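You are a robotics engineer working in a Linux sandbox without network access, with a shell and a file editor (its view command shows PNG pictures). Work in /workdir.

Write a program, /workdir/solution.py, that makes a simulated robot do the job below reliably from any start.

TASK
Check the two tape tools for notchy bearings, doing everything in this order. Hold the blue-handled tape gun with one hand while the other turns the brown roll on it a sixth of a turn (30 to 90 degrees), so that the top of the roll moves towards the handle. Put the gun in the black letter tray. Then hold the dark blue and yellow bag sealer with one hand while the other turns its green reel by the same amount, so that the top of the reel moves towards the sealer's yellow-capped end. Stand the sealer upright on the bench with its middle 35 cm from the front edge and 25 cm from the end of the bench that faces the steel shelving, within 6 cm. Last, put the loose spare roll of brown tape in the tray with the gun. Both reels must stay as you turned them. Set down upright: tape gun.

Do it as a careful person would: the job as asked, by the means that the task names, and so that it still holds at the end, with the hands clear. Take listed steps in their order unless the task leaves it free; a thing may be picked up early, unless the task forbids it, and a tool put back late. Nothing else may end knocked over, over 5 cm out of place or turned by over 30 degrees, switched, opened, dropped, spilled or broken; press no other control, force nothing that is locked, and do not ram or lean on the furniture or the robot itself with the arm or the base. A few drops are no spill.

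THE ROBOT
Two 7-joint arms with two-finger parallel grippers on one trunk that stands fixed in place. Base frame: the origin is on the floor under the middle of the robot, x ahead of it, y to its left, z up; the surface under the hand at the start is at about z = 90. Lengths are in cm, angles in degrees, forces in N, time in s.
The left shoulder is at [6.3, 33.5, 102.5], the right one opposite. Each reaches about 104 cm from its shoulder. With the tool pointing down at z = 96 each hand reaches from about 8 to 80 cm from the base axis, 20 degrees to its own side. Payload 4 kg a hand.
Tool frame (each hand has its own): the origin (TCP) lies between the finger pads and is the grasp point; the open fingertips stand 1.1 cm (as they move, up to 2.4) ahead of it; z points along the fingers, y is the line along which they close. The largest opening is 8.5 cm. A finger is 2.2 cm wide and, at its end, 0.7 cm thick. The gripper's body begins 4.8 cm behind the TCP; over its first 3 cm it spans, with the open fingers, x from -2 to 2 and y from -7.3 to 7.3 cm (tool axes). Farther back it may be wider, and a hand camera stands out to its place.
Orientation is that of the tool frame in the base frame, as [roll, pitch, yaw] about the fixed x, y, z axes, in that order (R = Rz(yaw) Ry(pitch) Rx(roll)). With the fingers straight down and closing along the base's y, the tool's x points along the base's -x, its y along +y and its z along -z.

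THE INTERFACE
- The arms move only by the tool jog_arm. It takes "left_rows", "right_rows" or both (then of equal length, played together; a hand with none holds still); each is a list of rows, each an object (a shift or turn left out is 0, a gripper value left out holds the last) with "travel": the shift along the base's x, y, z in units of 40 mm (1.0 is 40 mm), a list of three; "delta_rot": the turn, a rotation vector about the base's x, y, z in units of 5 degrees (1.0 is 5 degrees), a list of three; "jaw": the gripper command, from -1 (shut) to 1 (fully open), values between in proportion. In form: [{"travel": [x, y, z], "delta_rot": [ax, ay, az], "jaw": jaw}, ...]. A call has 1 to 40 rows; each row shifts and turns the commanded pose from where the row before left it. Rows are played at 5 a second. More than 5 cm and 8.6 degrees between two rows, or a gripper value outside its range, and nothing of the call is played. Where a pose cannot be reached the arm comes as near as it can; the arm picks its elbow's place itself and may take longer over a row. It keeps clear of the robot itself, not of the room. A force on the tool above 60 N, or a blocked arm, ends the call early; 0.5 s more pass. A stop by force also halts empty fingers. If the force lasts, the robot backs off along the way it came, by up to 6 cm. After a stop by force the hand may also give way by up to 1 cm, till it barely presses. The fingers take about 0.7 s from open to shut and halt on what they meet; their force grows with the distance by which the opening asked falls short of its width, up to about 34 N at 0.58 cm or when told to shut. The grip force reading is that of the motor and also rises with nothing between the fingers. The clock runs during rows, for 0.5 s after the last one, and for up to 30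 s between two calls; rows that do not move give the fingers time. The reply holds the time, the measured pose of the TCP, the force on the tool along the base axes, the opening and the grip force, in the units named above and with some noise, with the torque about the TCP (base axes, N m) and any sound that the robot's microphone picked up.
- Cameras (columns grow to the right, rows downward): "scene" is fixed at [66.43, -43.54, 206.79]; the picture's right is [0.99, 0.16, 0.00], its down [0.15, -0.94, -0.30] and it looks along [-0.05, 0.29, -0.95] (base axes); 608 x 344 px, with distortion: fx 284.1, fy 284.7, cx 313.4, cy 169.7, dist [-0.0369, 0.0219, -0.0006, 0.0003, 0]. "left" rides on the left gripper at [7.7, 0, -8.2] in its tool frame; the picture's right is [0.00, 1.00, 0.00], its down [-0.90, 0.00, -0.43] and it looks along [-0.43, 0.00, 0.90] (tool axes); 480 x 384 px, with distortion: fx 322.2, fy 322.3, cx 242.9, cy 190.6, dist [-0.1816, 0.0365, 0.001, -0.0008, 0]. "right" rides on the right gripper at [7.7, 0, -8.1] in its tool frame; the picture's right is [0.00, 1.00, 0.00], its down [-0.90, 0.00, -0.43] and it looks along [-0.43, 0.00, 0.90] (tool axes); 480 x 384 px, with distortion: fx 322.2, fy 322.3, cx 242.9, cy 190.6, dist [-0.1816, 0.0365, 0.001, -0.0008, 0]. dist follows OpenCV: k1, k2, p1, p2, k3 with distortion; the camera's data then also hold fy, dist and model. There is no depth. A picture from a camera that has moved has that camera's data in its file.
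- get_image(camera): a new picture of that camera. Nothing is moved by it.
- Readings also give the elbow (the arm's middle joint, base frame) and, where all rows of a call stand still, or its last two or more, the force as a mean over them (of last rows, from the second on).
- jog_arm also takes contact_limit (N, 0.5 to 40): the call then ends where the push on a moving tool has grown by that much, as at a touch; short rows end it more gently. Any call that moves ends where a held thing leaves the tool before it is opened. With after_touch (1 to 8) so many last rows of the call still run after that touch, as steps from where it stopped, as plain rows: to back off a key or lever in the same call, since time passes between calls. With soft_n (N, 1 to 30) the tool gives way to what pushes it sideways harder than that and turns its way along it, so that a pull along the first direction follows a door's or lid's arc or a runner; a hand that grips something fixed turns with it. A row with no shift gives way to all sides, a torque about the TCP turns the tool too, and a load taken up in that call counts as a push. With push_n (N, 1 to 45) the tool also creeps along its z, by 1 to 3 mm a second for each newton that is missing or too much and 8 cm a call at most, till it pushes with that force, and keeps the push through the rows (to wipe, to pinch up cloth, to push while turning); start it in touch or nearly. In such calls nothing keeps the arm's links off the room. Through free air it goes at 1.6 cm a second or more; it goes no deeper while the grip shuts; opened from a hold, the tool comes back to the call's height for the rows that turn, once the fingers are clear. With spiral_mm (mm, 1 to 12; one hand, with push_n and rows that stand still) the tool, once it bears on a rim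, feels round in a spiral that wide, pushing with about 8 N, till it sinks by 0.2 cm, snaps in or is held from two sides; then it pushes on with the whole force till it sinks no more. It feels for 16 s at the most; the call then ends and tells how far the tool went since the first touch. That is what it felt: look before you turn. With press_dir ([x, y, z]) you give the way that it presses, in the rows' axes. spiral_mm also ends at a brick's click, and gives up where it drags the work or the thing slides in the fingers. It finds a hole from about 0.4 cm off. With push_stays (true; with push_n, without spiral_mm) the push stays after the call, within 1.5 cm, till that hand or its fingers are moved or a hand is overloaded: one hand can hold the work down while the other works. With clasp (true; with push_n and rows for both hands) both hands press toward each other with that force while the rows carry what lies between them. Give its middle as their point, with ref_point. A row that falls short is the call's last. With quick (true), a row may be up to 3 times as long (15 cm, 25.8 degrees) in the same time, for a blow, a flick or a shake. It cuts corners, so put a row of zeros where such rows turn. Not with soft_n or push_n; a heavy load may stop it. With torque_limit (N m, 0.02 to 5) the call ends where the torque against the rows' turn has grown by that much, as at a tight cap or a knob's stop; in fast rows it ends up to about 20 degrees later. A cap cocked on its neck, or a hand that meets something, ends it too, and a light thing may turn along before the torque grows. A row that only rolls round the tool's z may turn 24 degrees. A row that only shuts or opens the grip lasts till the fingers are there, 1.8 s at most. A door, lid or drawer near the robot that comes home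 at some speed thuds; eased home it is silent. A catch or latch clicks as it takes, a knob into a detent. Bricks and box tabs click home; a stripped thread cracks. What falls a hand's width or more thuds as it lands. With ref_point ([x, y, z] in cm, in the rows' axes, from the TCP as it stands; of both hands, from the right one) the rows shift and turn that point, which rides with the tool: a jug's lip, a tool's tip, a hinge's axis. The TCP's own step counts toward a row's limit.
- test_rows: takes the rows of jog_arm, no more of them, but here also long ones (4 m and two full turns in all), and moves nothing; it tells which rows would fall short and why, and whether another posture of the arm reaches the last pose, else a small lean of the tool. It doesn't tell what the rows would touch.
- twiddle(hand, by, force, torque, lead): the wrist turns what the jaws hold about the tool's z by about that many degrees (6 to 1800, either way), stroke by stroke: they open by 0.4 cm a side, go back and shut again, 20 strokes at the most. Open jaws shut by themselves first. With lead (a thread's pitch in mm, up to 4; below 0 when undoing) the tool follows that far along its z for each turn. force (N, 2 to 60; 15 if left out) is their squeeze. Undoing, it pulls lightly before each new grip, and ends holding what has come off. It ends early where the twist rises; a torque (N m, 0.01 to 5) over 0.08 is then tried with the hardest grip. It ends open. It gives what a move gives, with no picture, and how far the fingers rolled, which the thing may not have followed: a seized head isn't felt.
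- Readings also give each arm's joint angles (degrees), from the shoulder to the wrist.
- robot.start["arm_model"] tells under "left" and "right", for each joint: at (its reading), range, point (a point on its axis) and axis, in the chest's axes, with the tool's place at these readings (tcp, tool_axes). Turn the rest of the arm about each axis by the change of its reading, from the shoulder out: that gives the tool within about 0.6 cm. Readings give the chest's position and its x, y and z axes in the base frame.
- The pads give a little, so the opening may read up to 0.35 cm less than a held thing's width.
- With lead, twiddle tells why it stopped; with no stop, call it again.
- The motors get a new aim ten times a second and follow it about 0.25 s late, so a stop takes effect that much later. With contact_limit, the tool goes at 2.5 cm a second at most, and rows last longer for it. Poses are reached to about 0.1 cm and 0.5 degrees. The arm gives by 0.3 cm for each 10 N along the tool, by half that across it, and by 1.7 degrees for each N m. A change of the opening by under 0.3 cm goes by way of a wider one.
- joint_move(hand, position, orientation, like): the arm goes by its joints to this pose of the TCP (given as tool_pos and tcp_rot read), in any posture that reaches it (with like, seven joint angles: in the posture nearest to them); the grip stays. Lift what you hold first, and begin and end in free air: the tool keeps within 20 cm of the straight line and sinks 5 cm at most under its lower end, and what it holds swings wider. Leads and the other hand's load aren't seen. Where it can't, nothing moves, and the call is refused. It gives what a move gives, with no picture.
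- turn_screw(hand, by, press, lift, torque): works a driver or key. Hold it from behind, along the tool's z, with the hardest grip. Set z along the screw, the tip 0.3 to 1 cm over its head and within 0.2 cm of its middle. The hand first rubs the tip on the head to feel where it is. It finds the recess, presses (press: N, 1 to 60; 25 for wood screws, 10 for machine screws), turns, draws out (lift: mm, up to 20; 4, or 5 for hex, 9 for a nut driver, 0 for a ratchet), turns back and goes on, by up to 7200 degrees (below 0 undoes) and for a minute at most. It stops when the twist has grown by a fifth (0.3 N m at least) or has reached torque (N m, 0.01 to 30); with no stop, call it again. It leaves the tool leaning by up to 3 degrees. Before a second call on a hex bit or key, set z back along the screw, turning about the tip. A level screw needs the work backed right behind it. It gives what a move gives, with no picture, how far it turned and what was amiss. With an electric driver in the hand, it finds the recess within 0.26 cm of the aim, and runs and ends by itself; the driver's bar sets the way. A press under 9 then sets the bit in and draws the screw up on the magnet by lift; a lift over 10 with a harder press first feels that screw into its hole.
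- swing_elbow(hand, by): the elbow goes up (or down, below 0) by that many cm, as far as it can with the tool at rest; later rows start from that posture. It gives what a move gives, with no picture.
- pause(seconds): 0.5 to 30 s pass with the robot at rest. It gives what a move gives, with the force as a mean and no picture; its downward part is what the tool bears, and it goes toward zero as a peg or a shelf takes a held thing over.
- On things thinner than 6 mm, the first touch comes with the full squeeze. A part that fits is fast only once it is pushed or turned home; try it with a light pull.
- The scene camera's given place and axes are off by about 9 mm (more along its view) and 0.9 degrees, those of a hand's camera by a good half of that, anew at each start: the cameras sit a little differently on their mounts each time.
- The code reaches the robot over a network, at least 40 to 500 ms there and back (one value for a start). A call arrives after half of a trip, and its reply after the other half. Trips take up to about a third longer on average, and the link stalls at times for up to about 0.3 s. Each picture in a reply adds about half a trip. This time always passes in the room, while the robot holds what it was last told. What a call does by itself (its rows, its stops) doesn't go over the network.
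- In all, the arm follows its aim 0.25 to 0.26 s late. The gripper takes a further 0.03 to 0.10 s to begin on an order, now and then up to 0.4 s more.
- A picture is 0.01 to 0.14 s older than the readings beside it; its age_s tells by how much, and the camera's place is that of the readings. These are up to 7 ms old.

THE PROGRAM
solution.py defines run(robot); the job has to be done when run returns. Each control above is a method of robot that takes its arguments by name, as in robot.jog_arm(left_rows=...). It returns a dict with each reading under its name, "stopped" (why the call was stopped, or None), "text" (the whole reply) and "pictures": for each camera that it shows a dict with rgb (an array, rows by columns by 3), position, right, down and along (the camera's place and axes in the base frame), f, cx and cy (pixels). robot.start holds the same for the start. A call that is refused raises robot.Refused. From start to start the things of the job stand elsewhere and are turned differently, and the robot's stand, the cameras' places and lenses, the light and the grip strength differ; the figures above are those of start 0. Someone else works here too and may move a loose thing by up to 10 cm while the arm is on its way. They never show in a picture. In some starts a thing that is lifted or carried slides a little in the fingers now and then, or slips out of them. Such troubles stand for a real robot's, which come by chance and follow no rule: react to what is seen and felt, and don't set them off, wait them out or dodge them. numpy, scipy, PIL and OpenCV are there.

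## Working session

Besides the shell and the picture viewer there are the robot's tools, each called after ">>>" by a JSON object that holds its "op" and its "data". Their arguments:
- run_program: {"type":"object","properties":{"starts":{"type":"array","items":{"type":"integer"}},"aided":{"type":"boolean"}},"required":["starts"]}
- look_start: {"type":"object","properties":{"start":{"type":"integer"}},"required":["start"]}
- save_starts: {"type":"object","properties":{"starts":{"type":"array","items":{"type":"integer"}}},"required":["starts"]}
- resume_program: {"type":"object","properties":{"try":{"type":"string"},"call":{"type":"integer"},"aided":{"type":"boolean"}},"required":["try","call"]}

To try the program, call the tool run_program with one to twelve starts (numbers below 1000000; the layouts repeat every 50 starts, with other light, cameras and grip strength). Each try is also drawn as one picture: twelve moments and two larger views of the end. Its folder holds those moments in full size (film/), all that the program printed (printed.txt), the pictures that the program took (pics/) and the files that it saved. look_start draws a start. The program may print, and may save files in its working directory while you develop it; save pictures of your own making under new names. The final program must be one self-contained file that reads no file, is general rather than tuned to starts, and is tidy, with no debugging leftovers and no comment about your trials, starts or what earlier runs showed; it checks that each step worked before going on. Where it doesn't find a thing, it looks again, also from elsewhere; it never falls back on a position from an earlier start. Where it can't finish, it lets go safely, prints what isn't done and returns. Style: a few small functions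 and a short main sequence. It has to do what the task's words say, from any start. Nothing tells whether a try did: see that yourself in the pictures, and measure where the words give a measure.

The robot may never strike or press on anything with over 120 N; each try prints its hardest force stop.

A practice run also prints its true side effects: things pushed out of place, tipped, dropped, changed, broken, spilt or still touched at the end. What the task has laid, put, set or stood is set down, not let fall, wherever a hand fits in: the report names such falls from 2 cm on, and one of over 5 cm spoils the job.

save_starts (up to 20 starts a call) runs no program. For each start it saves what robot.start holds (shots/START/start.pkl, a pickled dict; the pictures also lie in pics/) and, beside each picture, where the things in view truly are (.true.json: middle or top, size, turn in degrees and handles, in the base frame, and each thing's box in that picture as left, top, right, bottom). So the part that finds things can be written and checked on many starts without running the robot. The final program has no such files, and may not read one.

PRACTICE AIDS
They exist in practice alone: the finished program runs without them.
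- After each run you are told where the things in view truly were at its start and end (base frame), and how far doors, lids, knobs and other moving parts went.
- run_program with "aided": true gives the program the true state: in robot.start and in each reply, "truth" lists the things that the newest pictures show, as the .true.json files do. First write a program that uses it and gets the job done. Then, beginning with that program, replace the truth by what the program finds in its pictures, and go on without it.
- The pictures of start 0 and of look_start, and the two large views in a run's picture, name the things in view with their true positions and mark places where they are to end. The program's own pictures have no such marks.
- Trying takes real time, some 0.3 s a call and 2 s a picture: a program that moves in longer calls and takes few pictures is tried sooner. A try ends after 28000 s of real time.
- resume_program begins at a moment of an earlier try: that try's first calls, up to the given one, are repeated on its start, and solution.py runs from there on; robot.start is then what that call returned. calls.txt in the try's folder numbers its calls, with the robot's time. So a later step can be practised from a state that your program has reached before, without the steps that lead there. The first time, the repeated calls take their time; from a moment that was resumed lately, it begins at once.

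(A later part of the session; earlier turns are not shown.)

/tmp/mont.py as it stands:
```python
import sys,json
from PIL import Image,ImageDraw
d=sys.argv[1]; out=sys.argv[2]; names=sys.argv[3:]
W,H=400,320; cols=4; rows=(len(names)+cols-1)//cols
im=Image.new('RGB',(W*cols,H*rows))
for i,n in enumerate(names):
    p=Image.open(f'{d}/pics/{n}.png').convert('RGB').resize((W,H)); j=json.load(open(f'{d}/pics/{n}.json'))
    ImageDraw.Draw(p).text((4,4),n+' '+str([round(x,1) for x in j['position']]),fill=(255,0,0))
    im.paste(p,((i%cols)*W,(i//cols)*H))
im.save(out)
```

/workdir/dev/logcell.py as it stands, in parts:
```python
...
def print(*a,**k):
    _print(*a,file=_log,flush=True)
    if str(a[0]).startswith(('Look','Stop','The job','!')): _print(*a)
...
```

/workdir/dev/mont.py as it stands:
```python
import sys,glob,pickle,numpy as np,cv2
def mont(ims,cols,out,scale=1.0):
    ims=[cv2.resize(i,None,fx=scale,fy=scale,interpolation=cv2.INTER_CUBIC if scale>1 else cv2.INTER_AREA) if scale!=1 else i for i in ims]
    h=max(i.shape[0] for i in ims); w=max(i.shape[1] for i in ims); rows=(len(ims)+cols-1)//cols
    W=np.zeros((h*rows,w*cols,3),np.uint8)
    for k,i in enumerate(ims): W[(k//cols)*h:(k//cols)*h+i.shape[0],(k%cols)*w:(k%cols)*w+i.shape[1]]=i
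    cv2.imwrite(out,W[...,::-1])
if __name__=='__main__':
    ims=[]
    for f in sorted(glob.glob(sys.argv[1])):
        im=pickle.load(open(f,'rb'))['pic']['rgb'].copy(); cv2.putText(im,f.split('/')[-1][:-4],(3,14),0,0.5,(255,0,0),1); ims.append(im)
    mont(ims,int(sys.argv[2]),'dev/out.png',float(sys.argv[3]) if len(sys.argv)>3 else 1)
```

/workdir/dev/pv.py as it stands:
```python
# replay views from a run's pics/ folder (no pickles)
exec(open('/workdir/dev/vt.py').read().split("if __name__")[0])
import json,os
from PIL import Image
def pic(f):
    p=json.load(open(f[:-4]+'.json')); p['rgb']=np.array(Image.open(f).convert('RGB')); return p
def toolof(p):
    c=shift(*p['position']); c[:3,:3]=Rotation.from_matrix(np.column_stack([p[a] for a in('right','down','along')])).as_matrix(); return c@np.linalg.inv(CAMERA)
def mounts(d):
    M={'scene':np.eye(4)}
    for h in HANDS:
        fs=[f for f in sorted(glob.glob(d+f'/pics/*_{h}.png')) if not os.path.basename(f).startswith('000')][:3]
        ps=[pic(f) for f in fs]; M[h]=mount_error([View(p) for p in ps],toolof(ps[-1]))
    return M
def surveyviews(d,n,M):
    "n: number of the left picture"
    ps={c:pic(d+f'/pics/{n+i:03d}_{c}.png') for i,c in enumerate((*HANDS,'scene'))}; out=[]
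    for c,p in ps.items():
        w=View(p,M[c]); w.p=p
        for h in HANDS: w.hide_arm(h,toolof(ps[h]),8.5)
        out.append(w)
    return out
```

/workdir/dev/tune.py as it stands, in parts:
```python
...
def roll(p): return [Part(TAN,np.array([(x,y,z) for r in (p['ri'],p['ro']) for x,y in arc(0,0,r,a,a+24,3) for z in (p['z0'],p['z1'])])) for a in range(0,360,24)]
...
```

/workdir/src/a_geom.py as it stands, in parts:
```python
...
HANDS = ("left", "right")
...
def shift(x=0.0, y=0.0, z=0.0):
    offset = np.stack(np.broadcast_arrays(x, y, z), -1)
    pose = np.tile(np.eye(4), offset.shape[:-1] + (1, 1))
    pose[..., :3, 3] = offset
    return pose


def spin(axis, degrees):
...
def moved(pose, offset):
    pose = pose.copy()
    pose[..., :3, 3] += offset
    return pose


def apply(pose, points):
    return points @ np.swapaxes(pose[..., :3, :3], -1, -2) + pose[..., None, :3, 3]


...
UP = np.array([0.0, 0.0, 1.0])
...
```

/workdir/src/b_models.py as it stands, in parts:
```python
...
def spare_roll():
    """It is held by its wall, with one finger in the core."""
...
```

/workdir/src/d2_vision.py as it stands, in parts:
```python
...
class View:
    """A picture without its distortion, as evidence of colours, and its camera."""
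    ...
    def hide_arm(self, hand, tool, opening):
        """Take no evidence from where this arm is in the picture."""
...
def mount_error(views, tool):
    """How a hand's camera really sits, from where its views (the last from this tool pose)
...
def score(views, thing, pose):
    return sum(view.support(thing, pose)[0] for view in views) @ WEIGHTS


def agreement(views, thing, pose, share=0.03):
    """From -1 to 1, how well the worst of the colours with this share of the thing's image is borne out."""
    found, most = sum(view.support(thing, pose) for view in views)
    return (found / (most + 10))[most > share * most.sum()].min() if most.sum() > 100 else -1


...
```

View /tmp/m112.png

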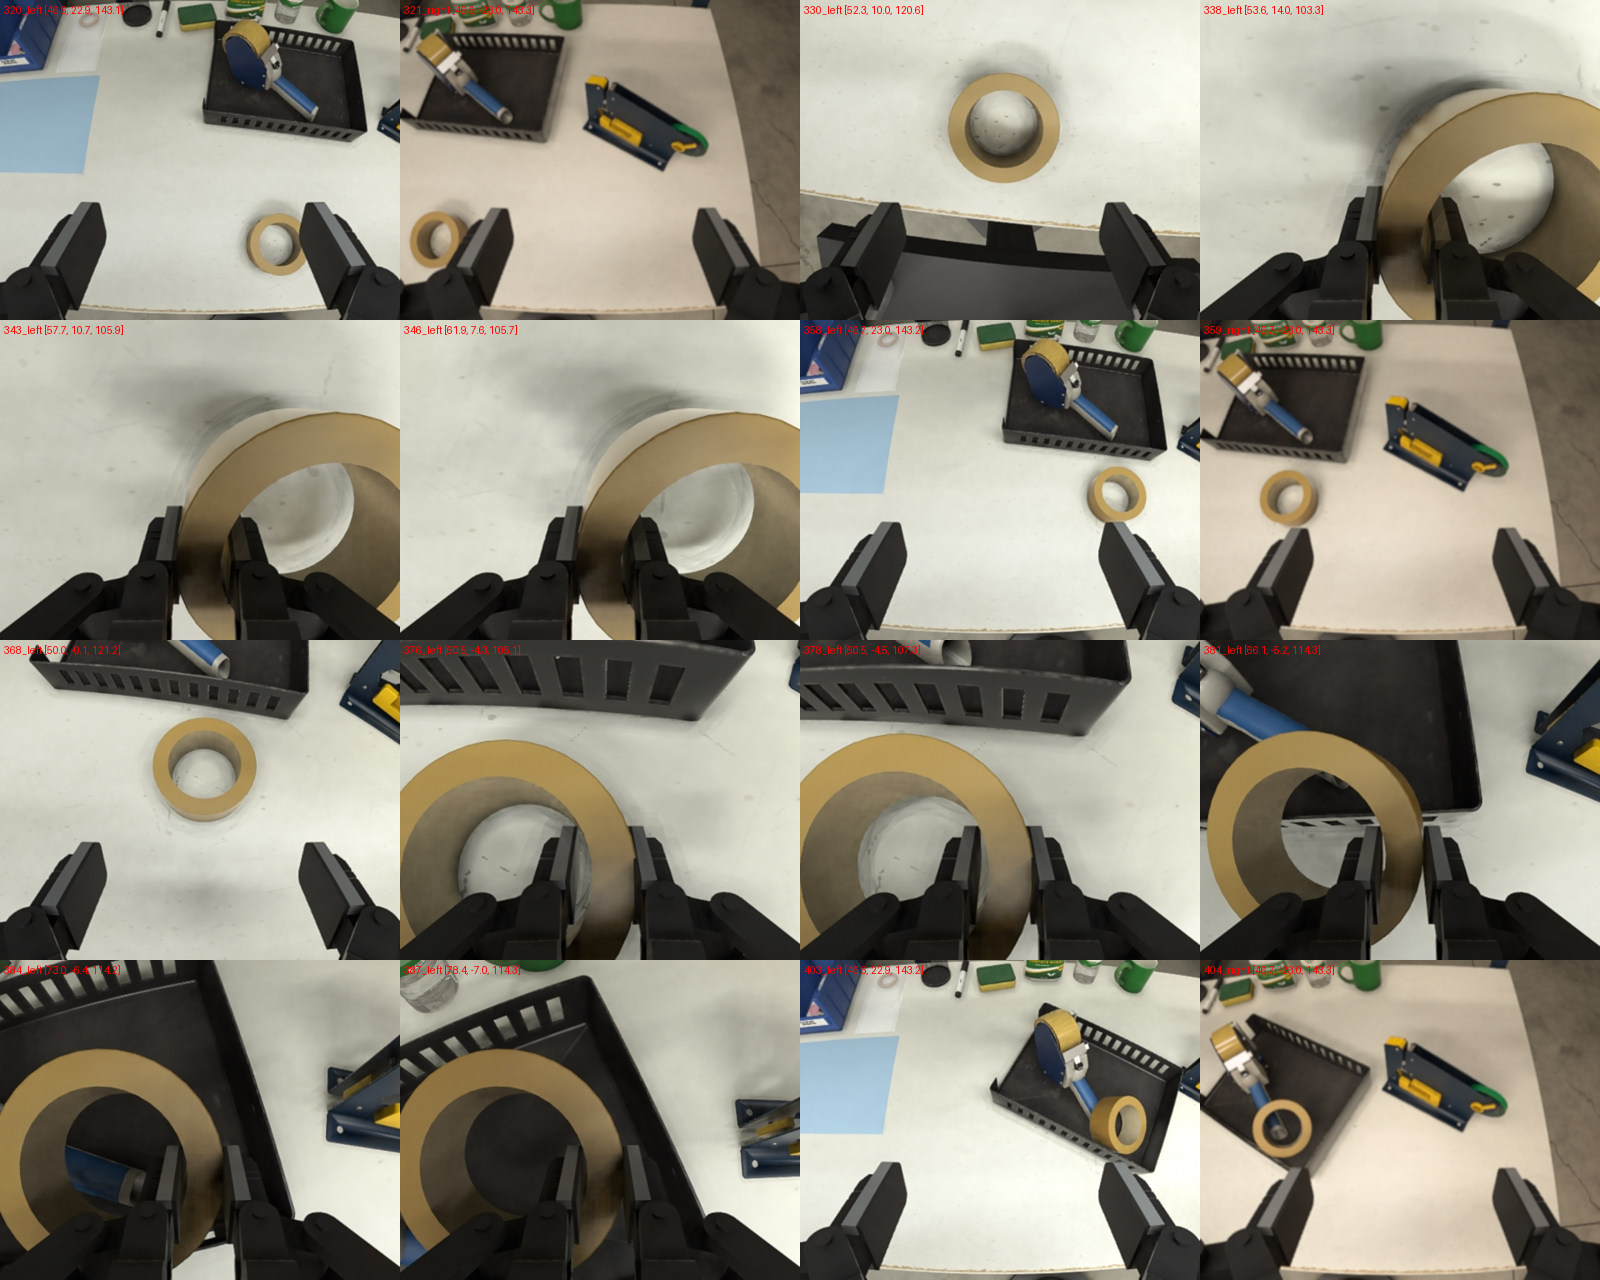

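```bash
cd /workdir && cat > dev/probe.py <<'E'
def run(robot):
    print(robot.start["text"])
    for c in ("scene", "left", "right"):
        robot.get_image(camera=c)
E
cp dev/probe.py solution.py
```

```text
(no output)
```

>>> {"op": "resume_program", "data": {"try": "022_start112", "call": 345}}

```text
start 112: the program ran to its end; ended at 584 s after 3 calls; force stops 0; side effects: tape roll is still touched; picture: runs/023_start112/film.png
truly, at the start (base frame, cm): tape gun middle [43.0, -19.0, 97.5], turned 26.0 degrees; tape gun reel middle [39.1, -11.6, 100.2], turned to 0.0 degrees (shut 0.0, open 360.0); card tray top [83.2, 4.5, 90.4], turned 173.0 degrees; bag neck sealer middle [58.7, 29.8, 97.7], turned -170.0 degrees; sealer tape reel middle [60.3, 20.8, 99.5], turned to -0.0 degrees (shut 0.0, open 360.0); packing bench end top [78.5, -33.5, 90.0], turned -90.0 degrees; parcel tape roll middle [47.5, 9.2, 92.4], turned 74.0 degrees; returns card tray middle [83.2, 4.5, 93.2], turned 173.0 degrees; tape gun roller middle [40.5, -13.6, 91.7], turned to -0.0 degrees (shut 0.0, open 360.0)
truly, at the end (base frame, cm): tape gun middle [81.5, 7.2, 97.9], turned -37.0 degrees; tape gun reel middle [86.2, 14.1, 100.6], turned to 64.8 degrees (shut 0.0, open 360.0); bag neck sealer middle [70.1, -30.1, 97.7], turned 150.0 degrees; sealer tape reel middle [65.5, -38.0, 99.5], turned to 55.9 degrees (shut 0.0, open 360.0); packing bench end top [78.5, -33.5, 90.0], turned -90.0 degrees; parcel tape roll middle [87.3, -4.1, 94.2], turned 28.0 degrees; returns card tray middle [83.2, 4.5, 93.2], turned 173.0 degrees; mug middle [105.0, -12.0, 94.7], turned 110.0 degrees; water bottle middle [107.0, 0.0, 100.6], turned -90.0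 degrees; lid middle [107.0, 0.0, 111.0], turned -90.0 degrees; spray bottle middle [107.0, 12.0, 103.5], turned -90.0 degrees; spray bottle trigger middle [107.0, 15.6, 112.5], turned to -0.0 degrees (shut 0.0, open 20.0); sponge middle [104.0, 24.5, 91.6]
truly, parts that move: tape gun reel turns from 0 (shut) to 360 (open) degrees: 0 at the start, -0.1 to 64.8 on the way, 64.8 at the end; sealer tape reel turns from 0 (shut) to 360 (open) degrees: -0 at the start, -0.6 to 62.6 on the way, 55.9 at the end; tape gun roller turns from 0 (shut) to 360 (open) degrees: -0 at the start, -5.8 to 23 on the way, -5.8 at the end; spray bottle trigger turns from 0 (shut) to 20 (open) degrees: -0 at the start, -0 to -0 on the way, -0 at the end
time_s: 583.7
left_tool_pos: [83.33, -6.84, 97.32]
left_tcp_rot: [-179.9, -39.9, -37.4]
left_force: [1.1, 0.9, -0.2]
left_ft_torque: [0.04, 0.04, -0.02]
left_gripper_width: 1.86
left_finger_force: 25.2
left_joint angles: [16.3, 62.4, -32.0, 34.8, 25.1, 47.5, 4.6]
left_elbow: [41.88, 23.12, 122.74]
right_tool_pos: [33.03, -47.03, 122.03]
right_tcp_rot: [179.8, -14.9, 0.0]
right_force: [-0.3, 0.1, 0.2]
right_ft_torque: [0.04, 0.02, 0.02]
right_gripper_width: 8.52
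right_finger_force: 0.2
right_joint angles: [-32.1, -9.5, 3.2, 84.9, -7.9, 92.2, 34.1]
right_elbow: [0.0, -29.71, 144.21]
left joints allow a turn about the tool's z of: [180.0, -200.0]
chest position: [-0.0, 0.01, 102.49]
chest axes: [[1.0, 0.0, 0.0], [0.0, 1.0, 0.0], [0.0, 0.0, 1.0]]
stopped in row 16 (left hand): the force on the tool changed by as much as was asked; the commanded pose now lies on the row's line, as far along as the tool got
```

```bash
cd /workdir && cp dev/final_v5.py solution.py; ls runs | tail -3
```

```text
022_start171
022_start172
023_start112
```

```bash
cd /workdir && ls runs/023_start112/pics; python3 - <<'E'
from PIL import Image
import glob
a=Image.open(glob.glob('runs/023_start112/pics/*_left.png')[0]).convert('RGB').resize((720,576))
s=Image.open(glob.glob('runs/023_start112/pics/*_scene.png')[0]).convert('RGB')
b=Image.open('runs/022_start112/pics/387_left.png').convert('RGB').resize((720,576))
f=Image.open(sorted(glob.glob('runs/023_start112/film/*.png'))[-1]).convert('RGB'); print(f.size,s.size)
im=Image.new('RGB',(1440,576+420)); im.paste(b,(0,0)); im.paste(a,(720,0)); im.paste(s.resize((720,407)),(0,576)); im.paste(f.resize((720,407)),(720,576)); im.save('/tmp/p345.png')
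E
```

```text
393_scene.json
393_scene.png
394_left.json
394_left.png
395_right.json
395_right.png
(640, 400) (608, 344)
```

View /tmp/p345.png

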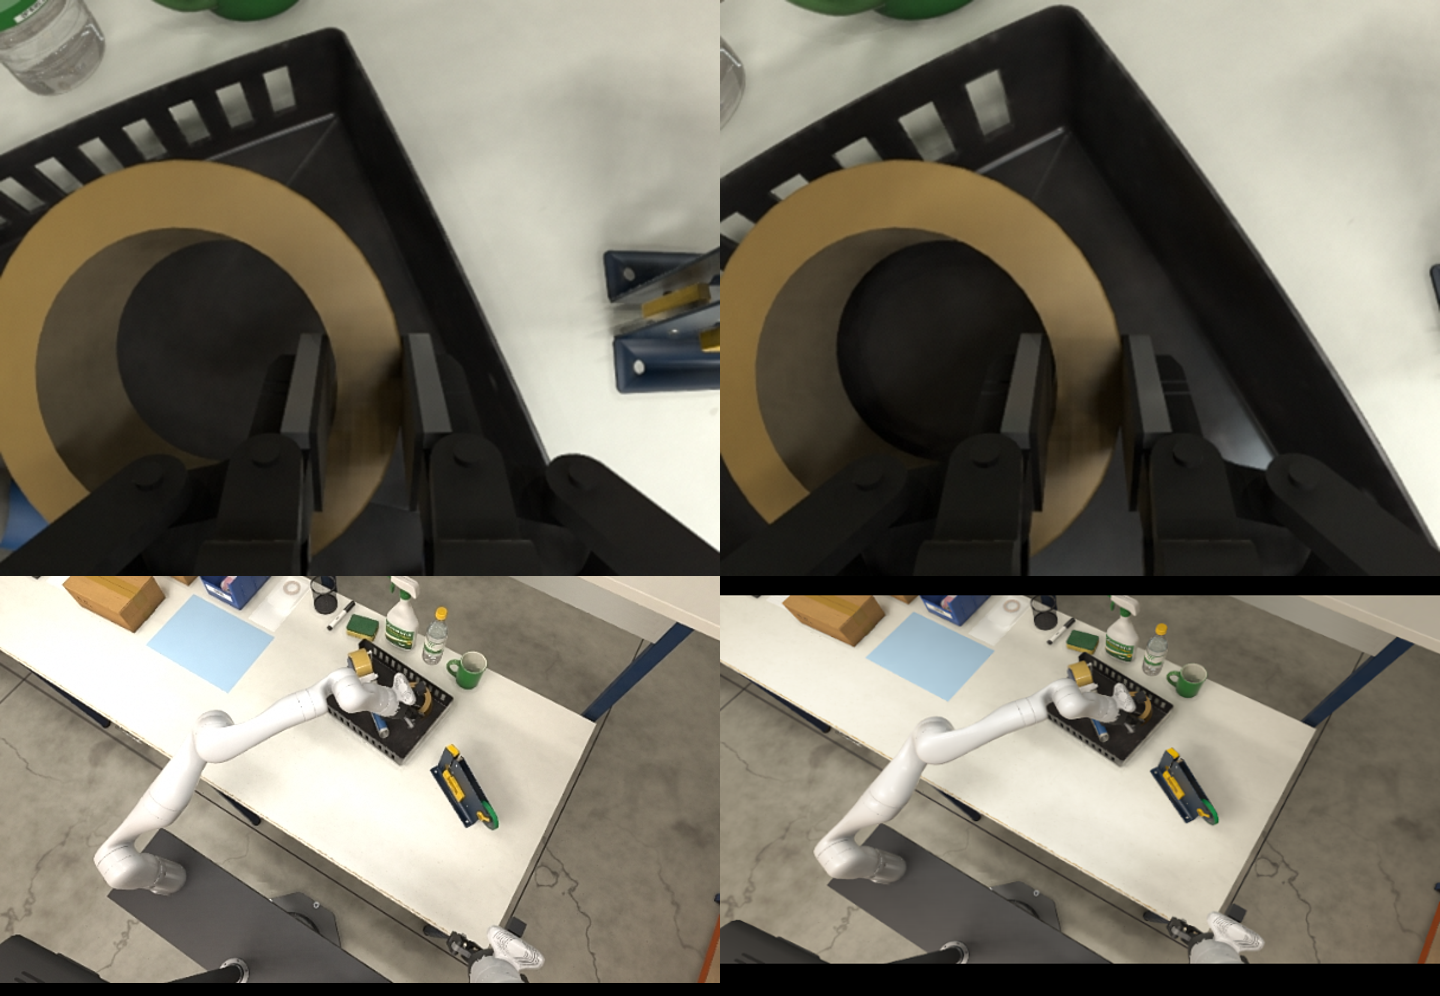

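```bash
cd /workdir && cat src/d2_vision.py; head -12 dev/vt.py; cat dev/build_dev.sh; ls src dev | tr '\n' ' '
```

```text
# ---------------------------------------------------------------- seeing

def ramp(value, low, high):
    return np.clip((value - low) / (high - low), 0, 1)


def balanced(rgb):
    """Hue, saturation and brightness, with the bench's bright neutral tone taken as white."""
    image = cv2.GaussianBlur(rgb.astype(np.float32), (0, 0), 0.6) + 1
    pixels = image[::4, ::4].reshape(-1, 3)
    pixels = pixels[pixels.min(1) > 0.72 * pixels.max(1)]
    level = pixels.mean(1)
    usable = pixels[(level > 0.7 * np.percentile(level, 90)) & (pixels.max(1) < 250)]
    cast = np.median(usable / usable.mean(1, keepdims=True), 0) if len(usable) > 50 else 1
    return cv2.split(cv2.cvtColor((image / cast / np.percentile(level, 85)).astype(np.float32), cv2.COLOR_RGB2HSV))


def colour_evidence(hue, saturation, brightness):
    """For each colour and pixel, from -1 (surely not that colour) to 1 (surely)."""
    def near(centre, spread):
        return ramp(abs(hue - centre), spread + 8, spread)

    lit = ramp(brightness, 0.1, 0.16)
    likely = [np.full_like(hue, 0.5),
              near(42, 16) * ramp(saturation, 0.14, 0.34) * lit,
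              near(212, 12) * ramp(saturation, 0.25, 0.5) * ramp(brightness, 0.16, 0.28),
              near(145, 25) * ramp(saturation, 0.25, 0.5) * lit,
              ramp(brightness, 0.62, 0.36)]
    likely[DARK] *= 1 - np.maximum(likely[TAN], likely[GREEN])
    return 2 * np.array(likely) - 1


class View:
    """A picture without its distortion, as evidence of colours, and its camera."""

    def __init__(self, picture, mount=np.eye(4)):
        self.matrix = np.array([[picture["f"], 0, picture["cx"]], [0, picture["fy"], picture["cy"]], [0, 0, 1.0]])
        self.matrix[:2, 2] += 40
        self.size = np.array(picture["rgb"].shape[1::-1]) + 80
        lens = self.matrix - [[0, 0, 40], [0, 0, 40], [0, 0, 0]]
        maps = cv2.initUndistortRectifyMap(lens, np.array(picture["dist"], float), None, self.matrix,
                                           tuple(self.size), cv2.CV_32FC1)
        tones = balanced(picture["rgb"])
        self.brightness = cv2.remap(tones[2], *maps, cv2.INTER_LINEAR, borderValue=np.nan)
        self.evidence = np.array([cv2.remap(layer, *maps, cv2.INTER_LINEAR) for layer in colour_evidence(*tones)])
        self.pose = shift(*picture["position"])
        axes = np.column_stack([picture[axis] for axis in ("right", "down", "along")])
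        self.pose[:3, :3] = Rotation.from_matrix(axes).as_matrix()
        self.pose = self.pose @ mount

    def project(self, points):
        """Pixels and depths of points in the base frame."""
        local = (points - self.pose[:3, 3]) @ self.pose[:3, :3]
        depth = np.maximum(local[..., 2], 1.0)
        return local[..., :2] / depth[..., None] * self.matrix.diagonal()[:2] + self.matrix[:2, 2], depth

    def point_at(self, pixel, height):
        ray = self.pose[:3, :3] @ np.linalg.solve(self.matrix, np.r_[pixel, 1])
        return self.pose[:3, 3] + ray * (height - self.pose[2, 3]) / min(ray[2], -0.05)

    def hide_arm(self, hand, tool, opening):
        """Take no evidence from where this arm is in the picture."""
        shown = np.ones(self.size[::-1], np.uint8)
        centres, radii = arm_balls(hand, tool, opening)
        for pixel, depth, radius in zip(*self.project(centres), radii):
            if depth > radius + 2:
                cv2.circle(shown, tuple(int(v) for v in pixel), int(self.matrix[0, 0] * radius / depth), 0, -1)
        for piece in finger_pieces(opening):
            pixels, depths = self.project(apply(tool, piece))
            if depths.min() > 1:
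                cv2.fillConvexPoly(shown, cv2.convexHull(np.int32(pixels)), 0)
        self.evidence *= shown
        self.brightness[shown == 0] = np.nan

    def draw(self, thing, pose):
        """The colour that each pixel of a window would have (-1 beside the thing), and that window."""
        eye = (self.pose[:3, 3] - pose[:3, 3]) @ pose[:3, :3]
        seen = [(part.colour, self.project(apply(pose, part.corners))[0]) for part in thing.parts
                if (eye - part.corners[0]) @ part.facing >= 0]
        pixels = np.vstack([corners for _, corners in seen])
        low = np.clip(pixels.min(0) - 6, 0, self.size - 1).astype(int)
        high = np.clip(pixels.max(0) + 6, low + 1, self.size).astype(int)
        colours = np.full((high - low)[::-1], -1, np.int8)
        for colour, corners in seen:
            cv2.fillConvexPoly(colours, cv2.convexHull(np.int32((corners - low) * 16)), colour, cv2.LINE_8, 4)
        return colours, np.s_[low[1]:high[1], low[0]:high[0]]

    def support(self, thing, pose):
        """Per colour, the summed evidence under the thing's image and the most that it could be."""
        colours, window = self.draw(thing, pose)
        sums = np.zeros((2, len(self.evidence)))
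        for colour in {part.colour for part in thing.parts} - {PLAIN}:
            values = self.evidence[colour][window][colours == colour]
            sums[:, colour] = values.sum(), np.count_nonzero(values)
        return sums

    def claim(self, thing):
        """Take no more evidence from where a thing has been found. What is in the tray still shows."""
        colours, window = self.draw(thing, thing.pose)
        layers = DARK if thing.mark[0] == DARK else slice(None)
        self.evidence[(layers, *window)] *= cv2.dilate(np.uint8(colours >= 0), np.ones((5, 5), np.uint8)) == 0


def without(things, views):
    """Copies of the views that take no evidence from where these things are."""
    views = deepcopy(views)
    for view, thing in product(views, things):
        view.claim(thing)
    return views


def finger_pieces(opening):
    """The corners of convex pieces that cover the fingers, in the tool frame."""
    half, tip = opening / 2, fingertip(opening)
    pad = box((-1.2, 1.2), (half - 0.15, half + 0.9), (tip + 0.1, tip - 3.8))
    knuckle = box((-1.6, 1.6), (half + 0.5, half + 2.3), (tip - 3.0, tip - 5.0))
    root = box((-2, 2), (1.5 + half / 3, 7.3), (-6.5, -6.5))
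    return [np.vstack(piece) * (1, side, 1) for piece in ((pad, knuckle), (knuckle, root)) for side in (-1, 1)]


TIP_CORNERS = np.array([(0.87, -4.26, 1.0), (0.87, 4.26, 1.0)])


def tip_pixels(views, tool):
    backdrop = np.nan_to_num(np.fmax.reduce([view.brightness for view in views]), nan=1).clip(0, 0.7)
    template = cv2.fillConvexPoly(np.ones((40, 32), np.float32), np.int32([(0, 10), (20, 10), (25, 39), (0, 39)]), 0)
    found = []
    for (u, v), flip in zip(np.int32(views[-1].project(apply(tool, TIP_CORNERS))[0]), (1, -1)):
        window = backdrop[v - 50:v + 70, u - 60:u + 61][:, ::flip]
        match = cv2.matchTemplate(np.ascontiguousarray(window), template, cv2.TM_CCOEFF)
        row, column = np.unravel_index(match.argmax(), match.shape)
        found.append((u + flip * (column - 40), v + row - 40))
    return np.array(found, float)


def mount_error(views, tool):
    """How a hand's camera really sits, from where its views (the last from this tool pose)
    show the inner corners of the wide open fingers."""
    seen, view = tip_pixels(views, tool), views[-1]

    def mount(change):
        return shift(*change[:3]) @ spin("x", change[3]) @ spin("y", change[4]) @ spin("z", change[5])

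    def misfit(change):
        tips = apply(view.pose @ np.linalg.inv(view.pose @ mount(change)) @ tool, TIP_CORNERS)
        return np.r_[(view.project(tips)[0] - seen).ravel(), change / 0.4]

    return mount(least_squares(misfit, np.zeros(6)).x)


WEIGHTS = np.array([0, 1, 1.5, 3, 0.4])


def score(views, thing, pose):
    return sum(view.support(thing, pose)[0] for view in views) @ WEIGHTS


def agreement(views, thing, pose, share=0.03):
    """From -1 to 1, how well the worst of the colours with this share of the thing's image is borne out."""
    found, most = sum(view.support(thing, pose) for view in views)
    return (found / (most + 10))[most > share * most.sum()].min() if most.sum() > 100 else -1


def nudged(pose, change):
    return pose @ standing(change[0], change[1], 5 * change[2], 0)


def refine(views, thing, pose, steps):
    """The pose near this one that fits the views best."""
    for step in steps:
        simplex = step * (np.eye(4, 3) - 0.25)
        best = minimize(lambda change: -score(views, thing, nudged(pose, change)), np.zeros(3), method="Nelder-Mead",
                        options={"initial_simplex": simplex, "xatol": step / 12, "fatol": np.inf, "maxfev": 70})
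        pose = nudged(pose, best.x)
    return pose


def patches(view, colour):
    """The middles of the largest patches of a colour."""
    mask = np.uint8(view.evidence[colour] > 0)
    if colour == DARK:
        mask = cv2.morphologyEx(mask, cv2.MORPH_OPEN, np.ones((15, 15), np.uint8))
    _, _, stats, middles = cv2.connectedComponentsWithStats(mask)
    areas = stats[1:, cv2.CC_STAT_AREA]
    return [middles[1 + k] for k in np.argsort(-areas)[:10] if areas[k] > 8]


def over_bench(place, corner):
    """Whether a point is over the free part of the bench, before the goods along its back."""
    ahead, along, _ = apply(np.linalg.inv(corner), place[None])[0]
    return -6 < ahead < 66 and -6 < along < 112


def guesses(views, thing, corner):
    """Rough poses on the free part of the bench, one for each patch of the thing's telling colour."""
    colour, mark = thing.mark
    yaws = np.arange(0, 360, 15 if any(mark[:2]) or colour == DARK else 360)
    for view in views:
        for pixel in patches(view, colour):
            x, y, _ = place = view.point_at(pixel, BENCH_Z + mark[2])
            if over_bench(place, corner):
                yield max(standing(x, y, yaws) @ shift(-mark[0], -mark[1]), key=lambda pose: score(views, thing, pose))


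def search(views, thing, corner, needed=0.1):
    """The pose on the bench that fits the views best, or None without the needed agreement."""
    def credible(pose, least):
        telling = sum(view.support(thing, pose)[0, thing.mark[0]] for view in views)
        return telling > 20 and over_bench(pose[:3, 3], corner) and agreement(views, thing, pose) > least

    poses = [*guesses(views, thing, corner)]
    if thing.mark[0] == DARK:
        poses = sorted(poses, key=lambda pose: -score(views, thing, pose))[:2]
        poses = [pose @ spin("z", turn) for pose in poses for turn in (0, 90, 180, 270)]
    poses = [refine(views, thing, pose, [3]) for pose in poses]
    if thing.pose is not None:
        poses.append(refine(views, thing, thing.pose, [1]))
    poses = [pose for pose in poses if credible(pose, needed - 0.3)]
    if not poses:
        return None
    pose = refine(views, thing, max(poses, key=lambda pose: score(views, thing, pose)), [1.5, 0.5])
    return pose if credible(pose, needed) else None


def darkening(views, frame, offsets, along):
    """For lines along a frame's y, at these falling x: along what share of each the bench's top
    gives way for good to something darker."""
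    def tones(ahead):
        points = apply(frame, np.stack(np.broadcast_arrays(offsets[:, None] + ahead, along, 0), -1))
        return np.hstack([cv2.remap(view.brightness, np.float32(view.project(points)[0]), None, cv2.INTER_LINEAR,
                                    borderValue=np.nan) for view in views])

    inside, outside = tones(1.5), tones(-1.5)
    known = np.isfinite(inside + outside)
    step = 1 - np.fmax.reduce([outside, tones(-5), tones(-9)]) / np.maximum(inside, 0.01)
    return np.where(known & (inside > 0.6), ramp(step, 0.02, 0.1), 0).sum(1) / np.maximum(known.sum(1), 30)


def edge_line(views, origin, yaws, offsets, along):
    """The frame on the innermost straight edge of the bench among these lines, or None."""
    shares = np.array([darkening(views, origin @ spin("z", yaw), offsets, along) for yaw in yaws])
    if shares.max() < 0.55:
        return None
    first = np.argmax(shares.max(0) > max(0.55, 0.7 * shares.max()))
    near = np.s_[max(first - 2, 0):first + 14]
    weights = shares[:, near] ** 6
    best = weights.sum(1).argmax()
    return origin @ spin("z", yaws[best]) @ shift(np.average(offsets[near], weights=weights[best]))


def bench_corner(views):
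    """The frame at the bench's front corner at the shelving end, to the robot's right, or None."""
    front = edge_line(views, standing(0, 0, 0), np.arange(-6, 6.1, 0.5), np.arange(60, 20, -0.5), np.arange(-45, 46.0))
    if front is None:
        return None
    end = edge_line(views, front, [90], np.arange(-25, -90, -0.5), np.arange(-58, -3.0))
    return None if end is None else end @ spin("z", -90)
import sys,glob,pickle,time
exec(''.join(open(f'/workdir/src/{n}.py').read() for n in ['a_geom','b_models','d_plan','d2_vision']))
sys.path.insert(0,'/workdir/dev')
from mont import mont
NAMES={'tape gun':'tape gun','bag sealer':'bag neck sealer','spare roll':'parcel tape roll','letter tray':'returns card tray'}
def load(f):
    v=pickle.load(open(f,'rb'))
    if 'pic' in v: v['f']=f
    return v
def toolpose(r,h):
    p=shift(*r[h+'_tool_pos']); p[:3,:3]=Rotation.from_euler('xyz',r[h+'_tcp_rot'],degrees=True).as_matrix(); return p
_M={}
cd /workdir; cat src/a_geom.py src/b_models.py src/d_plan.py src/d2_vision.py src/e_act.py dev/logarms.py dev/logcell.py $@ > solution.py; python -c "import ast;ast.parse(open('solution.py').read())"
dev: build_aided.sh build_dev.sh build_final.sh cal.py e1.py e2.py e3.py e4.py e5.py final_v5.py lib0.py list.py logarms.py logcell.py m0.png m12.png m24.png m36.png m48.png mont.py moves.py out.png plan_mc.py plan_test.py probe.py pv.py r1.py rect.py sags.sh sub.py truthcell.py tune.py vconfirm.py vcorner.py vcorners.py vglobal.py vheld.py vlocal.py vreplay.py vstart.py vsurvey.py vt.py why.sh  src: a_geom.py b_models.py d2_vision.py d_plan.py e_act.py 
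```

```bash
cd /workdir && cat > dev/vh2.py <<'E'
exec(open('/workdir/dev/pv.py').read())
def mounts2(d):
    M={}
    for h in HANDS:
        fs=[f for f in sorted(glob.glob(d+f'/pics/*_{h}.png')) if not os.path.basename(f).startswith('000')][:3]
        ps=[pic(f) for f in fs]; M[h]=mount_error([View(p) for p in ps],toolof(ps[-1]))
    return M
def hview(f,M,width):
    h='left' if 'left' in os.path.basename(f) else 'right'
    p=pic(f); v=View(p,M[h]); t=toolof(p); v.hide_arm(h,t,width); v.p=p; return v,t
def fit6(v,thing,tool,grip,n=3):
    def P(c): return tool@shift(c[0],c[1],c[2])@spin('y',8*c[3])@spin('x',8*c[4])@spin('z',8*c[5])@np.linalg.inv(grip)
    best=None
    for s in range(n):
        x=np.zeros(6) if s==0 else np.random.RandomState(s).randn(6)*.7
        for st in (1.5,.7,.3):
            r=minimize(lambda c:-score([v],thing,P(c)),x,method='Nelder-Mead',options={'initial_simplex':x+st*(np.eye(7,6)-1/7),'maxfev':300}); x=r.x
        if best is None or r.fun<best.fun: best=r
    return P(best.x),best.x,-best.fun
if __name__=='__main__':
    d='runs/022_start112'; M=mounts2(d); roll=spare_roll(); G=roll.grips[0]
    allc=np.vstack([p.corners for p in roll.parts])
    for fs in (['338','340','343','346'],['376','378','381','384','387','394']):
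        g=None
        for n in fs:
            f=(d if n!='394' else 'runs/023_start112')+f'/pics/{n}_left.png'
            v,t=hview(f,M,1.9)
            if g is None:
                g=max(range(len(G.pose)),key=lambda k:score([v],roll,t@np.linalg.inv(G.pose[k]))-1e5*abs(1-(t@np.linalg.inv(G.pose[k]))[2,2])); g=G.pose[g]
            pose=t@np.linalg.inv(g); sags=np.arange(-1.5,5,.2)
            sag=sags[np.argmax([score([v],roll,moved(pose,-s*UP)) for s in sags])]
            P,c,sc=fit6(v,roll,t,g)
            print(n,'tcp',t[:3,3].round(1),'sag %.1f'%sag,'score %d -> %d'%(score([v],roll,moved(pose,-sag*UP)),sc),'c',(c*[1,1,1,8,8,8]).round(1),'tilt %.0f'%np.degrees(np.arccos(P[2,2])),'low drop %.1f'%(apply(pose,allc)[:,2].min()-apply(P,allc)[:,2].min()),'mid',apply(P,np.array([[0,0,2.4]]))[0].round(1))
E
python3 dev/vh2.py
```

```text
338 tcp [47.4 13.8 93.9] sag 0.1 score 29557 -> 30558 c [-0.3  0.  -0.3 -3.1  2.1 -6.2] tilt 3 low drop 0.2 mid [47.7  9.3 92.4]
340 tcp [47.3 13.6 96.4] sag 0.1 score 30096 -> 31101 c [-0.3  0.1 -0.3 -4.3  2.7 -6.1] tilt 4 low drop 0.3 mid [47.5  9.  94.8]
343 tcp [51.5 10.6 96.5] sag 0.1 score 26828 -> 28543 c [-0.3  0.1 -0.4 -8.1  0.2 -6.1] tilt 8 low drop 0.4 mid [51.6  5.9 95.3]
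346 tcp [55.7  7.5 96.3] sag 0.1 score 19466 -> 22260 c [-0.2  0.   0.1 -7.  -8.  -3.9] tilt 11 low drop 0.4 mid [55.7  2.8 95.3]
376 tcp [59.9 -4.3 93.9] sag 0.5 score 16568 -> 18591 c [ -1.6  -0.1  -1.2  -1.4 -14.   18.7] tilt 1 low drop 0.1 mid [60.1 -0.1 92.4]
378 tcp [59.8 -4.5 96.1] sag -0.1 score 19631 -> 22079 c [-0.4  0.3  0.   4.5 -1.7  4.3] tilt 5 low drop 0.6 mid [60.4 -0.2 94.5]
381 tcp [ 65.4  -5.1 103.1] sag 0.1 score 14760 -> 26669 c [  2.3  -0.8   2.9  12.2  19.  -35.6] tilt 21 low drop 3.7 mid [67.9 -1.1 99.6]
384 tcp [ 72.4  -6.1 103. ] sag -0.5 score 21768 -> 29728 c [-1.5 -0.1  1.6 14.5 -6.4 13.5] tilt 16 low drop 2.8 mid [ 75.4  -2.4 100.1]
387 tcp [ 77.9  -6.7 103.1] sag -0.5 score 21279 -> 28749 c [-0.9  0.   1.7 15.3 -1.8  7.4] tilt 16 low drop 2.8 mid [ 81.4  -3.5 100.2]
394 tcp [83.3 -6.9 97.3] sag -0.5 score 20324 -> 27646 c [ -3.2  -1.3   0.7   5.5 -21.8  37.4] tilt 15 low drop 2.8 mid [87.3 -4.2 94.3]
```

```bash
cd /workdir && cat dev/logcell.py; cat dev/logarms.py | head -50; cat dev/sags.sh; nproc; cat > dev/heldset.py <<'E'
exec(open('/workdir/dev/vh2.py').read().split("if __name__")[0])
from multiprocessing import Pool
def carries(d):
    calls=[l.split()[-1] for l in open(d+'/calls.txt')]
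    pics=[f for f in sorted(glob.glob(d+'/pics/*.png')) if not os.path.basename(f).startswith('000')]
    gi=[i for i,c in enumerate(calls) if c=='get_image']
    if len(gi)!=len(pics): return []
    held=[i+1<len(calls) and calls[i+1]=='pause' for i in gi]
    out=[];k=0
    while k<len(gi):
        if held[k]:
            j=k
            while j<len(gi) and held[j]: j+=1
            out.append(pics[k-1:j]); k=j
        else: k+=1
    return out
def ident(f,M):
    best=None
    for mk in (tape_gun,bag_sealer,spare_roll):
        th=mk(); G=th.grips[0]; v,t=hview(f,M,G.width)
        for k,g in enumerate(G.pose):
            p=t@np.linalg.inv(g)
            if p[2,2]>np.cos(np.radians(12)) and abs(p[2,3]-90.2)<1.2:
                s=agreement([v],th,p,0.15)*1e4+score([v],th,p)*.1-3e4*np.arccos(min(p[2,2],1))
                if best is None or s>best[0]: best=(s,mk.__name__,k)
    return best
def one(d):
    M=mounts2(d); res=[]
    for c in carries(d):
        b=ident(c[0],M)
        if b: res.append(dict(d=d,files=c,thing=b[1],k=b[2],M=M))
    return res
if __name__=='__main__':
    ds=sorted(glob.glob('runs/019_*')+glob.glob('runs/020_*')+glob.glob('runs/022_*'))
    with Pool(4) as p: R=sum(p.map(one,ds),[])
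    pickle.dump(R,open('/tmp/held.pkl','wb'))
    import collections; print(collections.Counter((r['thing'],r['k']%(999 if r['thing']!='spare_roll' else 1)) for r in R), sum(len(r['files']) for r in R))
E
time python3 dev/heldset.py
```

```text
_log=open('log.txt','w')
_print=print
def print(*a,**k):
    _print(*a,file=_log,flush=True)
    if str(a[0]).startswith(('Look','Stop','The job','!')): _print(*a)
BaseCell=Cell
def _err(cell,th):
    t=cell.arms.truth.get(NAMES[th.name])
    if not t or th.pose is None: return None
    d=np.linalg.inv(standing(t['centre'][0],t['centre'][1],t['yaw'],t['foot_top_z'][0]))@th.pose
    return np.round([d[0,3],d[1,3],d[2,3],0 if th.name=='spare roll' else yaw_of(d)],1).tolist()
class Cell(BaseCell):
    def __init__(s,robot):
        super().__init__(robot); s.arms=LogArms(robot); s.tag='calib'
    def picture(s,cam):
        p=super().picture(cam); s.arms.keep({**p,'mount':s.mounts[cam]},cam,s.tag); return p
    def report(s,th):
        e=_err(s,th); print('ERR',s.tag,th.name,e)
        if e and (max(map(abs,e[:2]))>(1.5 if s.tag=='survey' else 0.7) or abs(e[3])>5): print('! error',s.arms.n-1,s.tag,th.name,e)
    def survey(s):
        s.tag='survey'; super().survey()
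        for th in s.things: s.report(th)
        b=s.arms.truth.get('packing bench end')
        if b: print('ERR corner',(s.corner@[35,25,0,1])[:2]-[b['top'][0]-8.5,b['top'][1]+3.5])
    def look_at(s,th,plan):
        print('LOOK',th.name,type(plan).__name__,plan.hand,round(plan.cost,1),plan.grip.width,np.round(plan.goal[:3,3],1) if isinstance(plan,Carry) else '')
        s.tag='look-'+th.name.split()[1]; super().look_at(th,plan); s.report(th)
    def confirm(s,th,hand):
        s.tag='confirm-'+th.name.split()[1]; super().confirm(th,hand); s.report(th)
    def sag(s,th,plan):
        s.tag='held-'+th.name.split()[1]; v=super().sag(th,plan); t=s.arms.truth.get(NAMES[th.name])
        if t: print('SAG %.1f true %.1f'%(v,(s.arms.pose(plan.hand)@np.linalg.inv(plan.grip.pose))[2,3]-t['foot_top_z'][0]),'tilt',t['tilt'])
        return v
import pickle
NAMES={'tape gun':'tape gun','bag sealer':'bag neck sealer','spare roll':'parcel tape roll','letter tray':'returns card tray'}
class LogArms(Arms):
    def __init__(s,robot):
        super().__init__(robot); s.truth={}; s.shown={}; s.n=0; s.calls=0; s.take(robot.start)
    def take(s,rep):
        ch=[]
        for t in rep.get('truth',[]):
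            s.truth[t['name']]=t; o=s.shown.setdefault(t['name'],t)
            if 'centre' in t and t['name'] in NAMES.values() and (np.abs(np.subtract(o['centre'],t['centre'])).max()>0.25 or abs(wrap(o['yaw']-t['yaw']))>1.5 or abs(o['tilt']-t['tilt'])>1.5): ch.append('%s %s y%s t%s'%(t['name'][:8],t['centre'],t['yaw'],t['tilt'])); s.shown[t['name']]=t
            if 'now' in t and 'reel' in t['name'] and abs(o['now']-t['now'])>0.3: ch.append('%s now %s'%(t['name'],t['now'])); s.shown[t['name']]=t
        return ch
    def call(s,control,**a):
        s.calls+=1
        try: rep=super().call(control,**a)
        except Trouble as e: print('#%d REFUSED'%s.calls,e,a); raise
        ch=s.take(rep)
        h=a.get('hand') or ('left' if 'left_rows' in a else 'right' if 'right_rows' in a else None) or getattr(s,'lasthand',None); s.lasthand=h
        r=s.reading
        print('#%d %.1f %s'%(s.calls,r['time_s'],control[:3]),*((h[0],np.round(r[h+'_tool_pos'],1).tolist(),'F',r[h+'_force'],'w',r[h+'_gripper_width']) if h and control!='get_image' else ()),'STOP '+rep['stopped'].split('):')[-1][:60] if rep['stopped'] else '',*['>>'+c for c in ch],*['%s=%s'%(k,str(v)[:90]) for k,v in rep.items() if not k.startswith(('left','right','chest','stopped','taken')) and k not in('text','time_s','truth','pictures')])
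        return rep
    def snap(s,cam,tag):
        rep=s.call('get_image',camera=cam); s.keep(rep['pictures'][cam],cam,tag)
    def keep(s,pic,cam,tag):
        pickle.dump({'pic':pic,'truth':dict(s.truth),'cam':cam,'tag':tag,'last':{k:v for k,v in s.reading.items() if k not in('pictures','truth','arm_model')}},open(f'v{s.n:03d}_{cam}_{tag}.pkl','wb')); s.n+=1
# real slides (true sag > 0.7) and false sag readings in dev logs
for d in "$@"; do awk -v d=$d '/^LOOK/{n=$2" "$3} /^SAG/{ if($4>0.7||$2>1.2) printf "%s %s seen %s true %s tilt %s\n",d,n,$2,$4,$6}' $d/log.txt; done
2
Counter({('spare_roll', 0): 48, ('tape_gun', 3): 33, ('bag_sealer', 7): 32, ('bag_sealer', 5): 17, ('bag_sealer', 2): 7, ('tape_gun', 2): 6, ('bag_sealer', 3): 3, ('bag_sealer', 4): 3, ('bag_sealer', 6): 3, ('tape_gun', 0): 2, ('tape_gun', 1): 2}) 891
real	0m8.846s
user	0m15.503s
sys	0m1.664s
```

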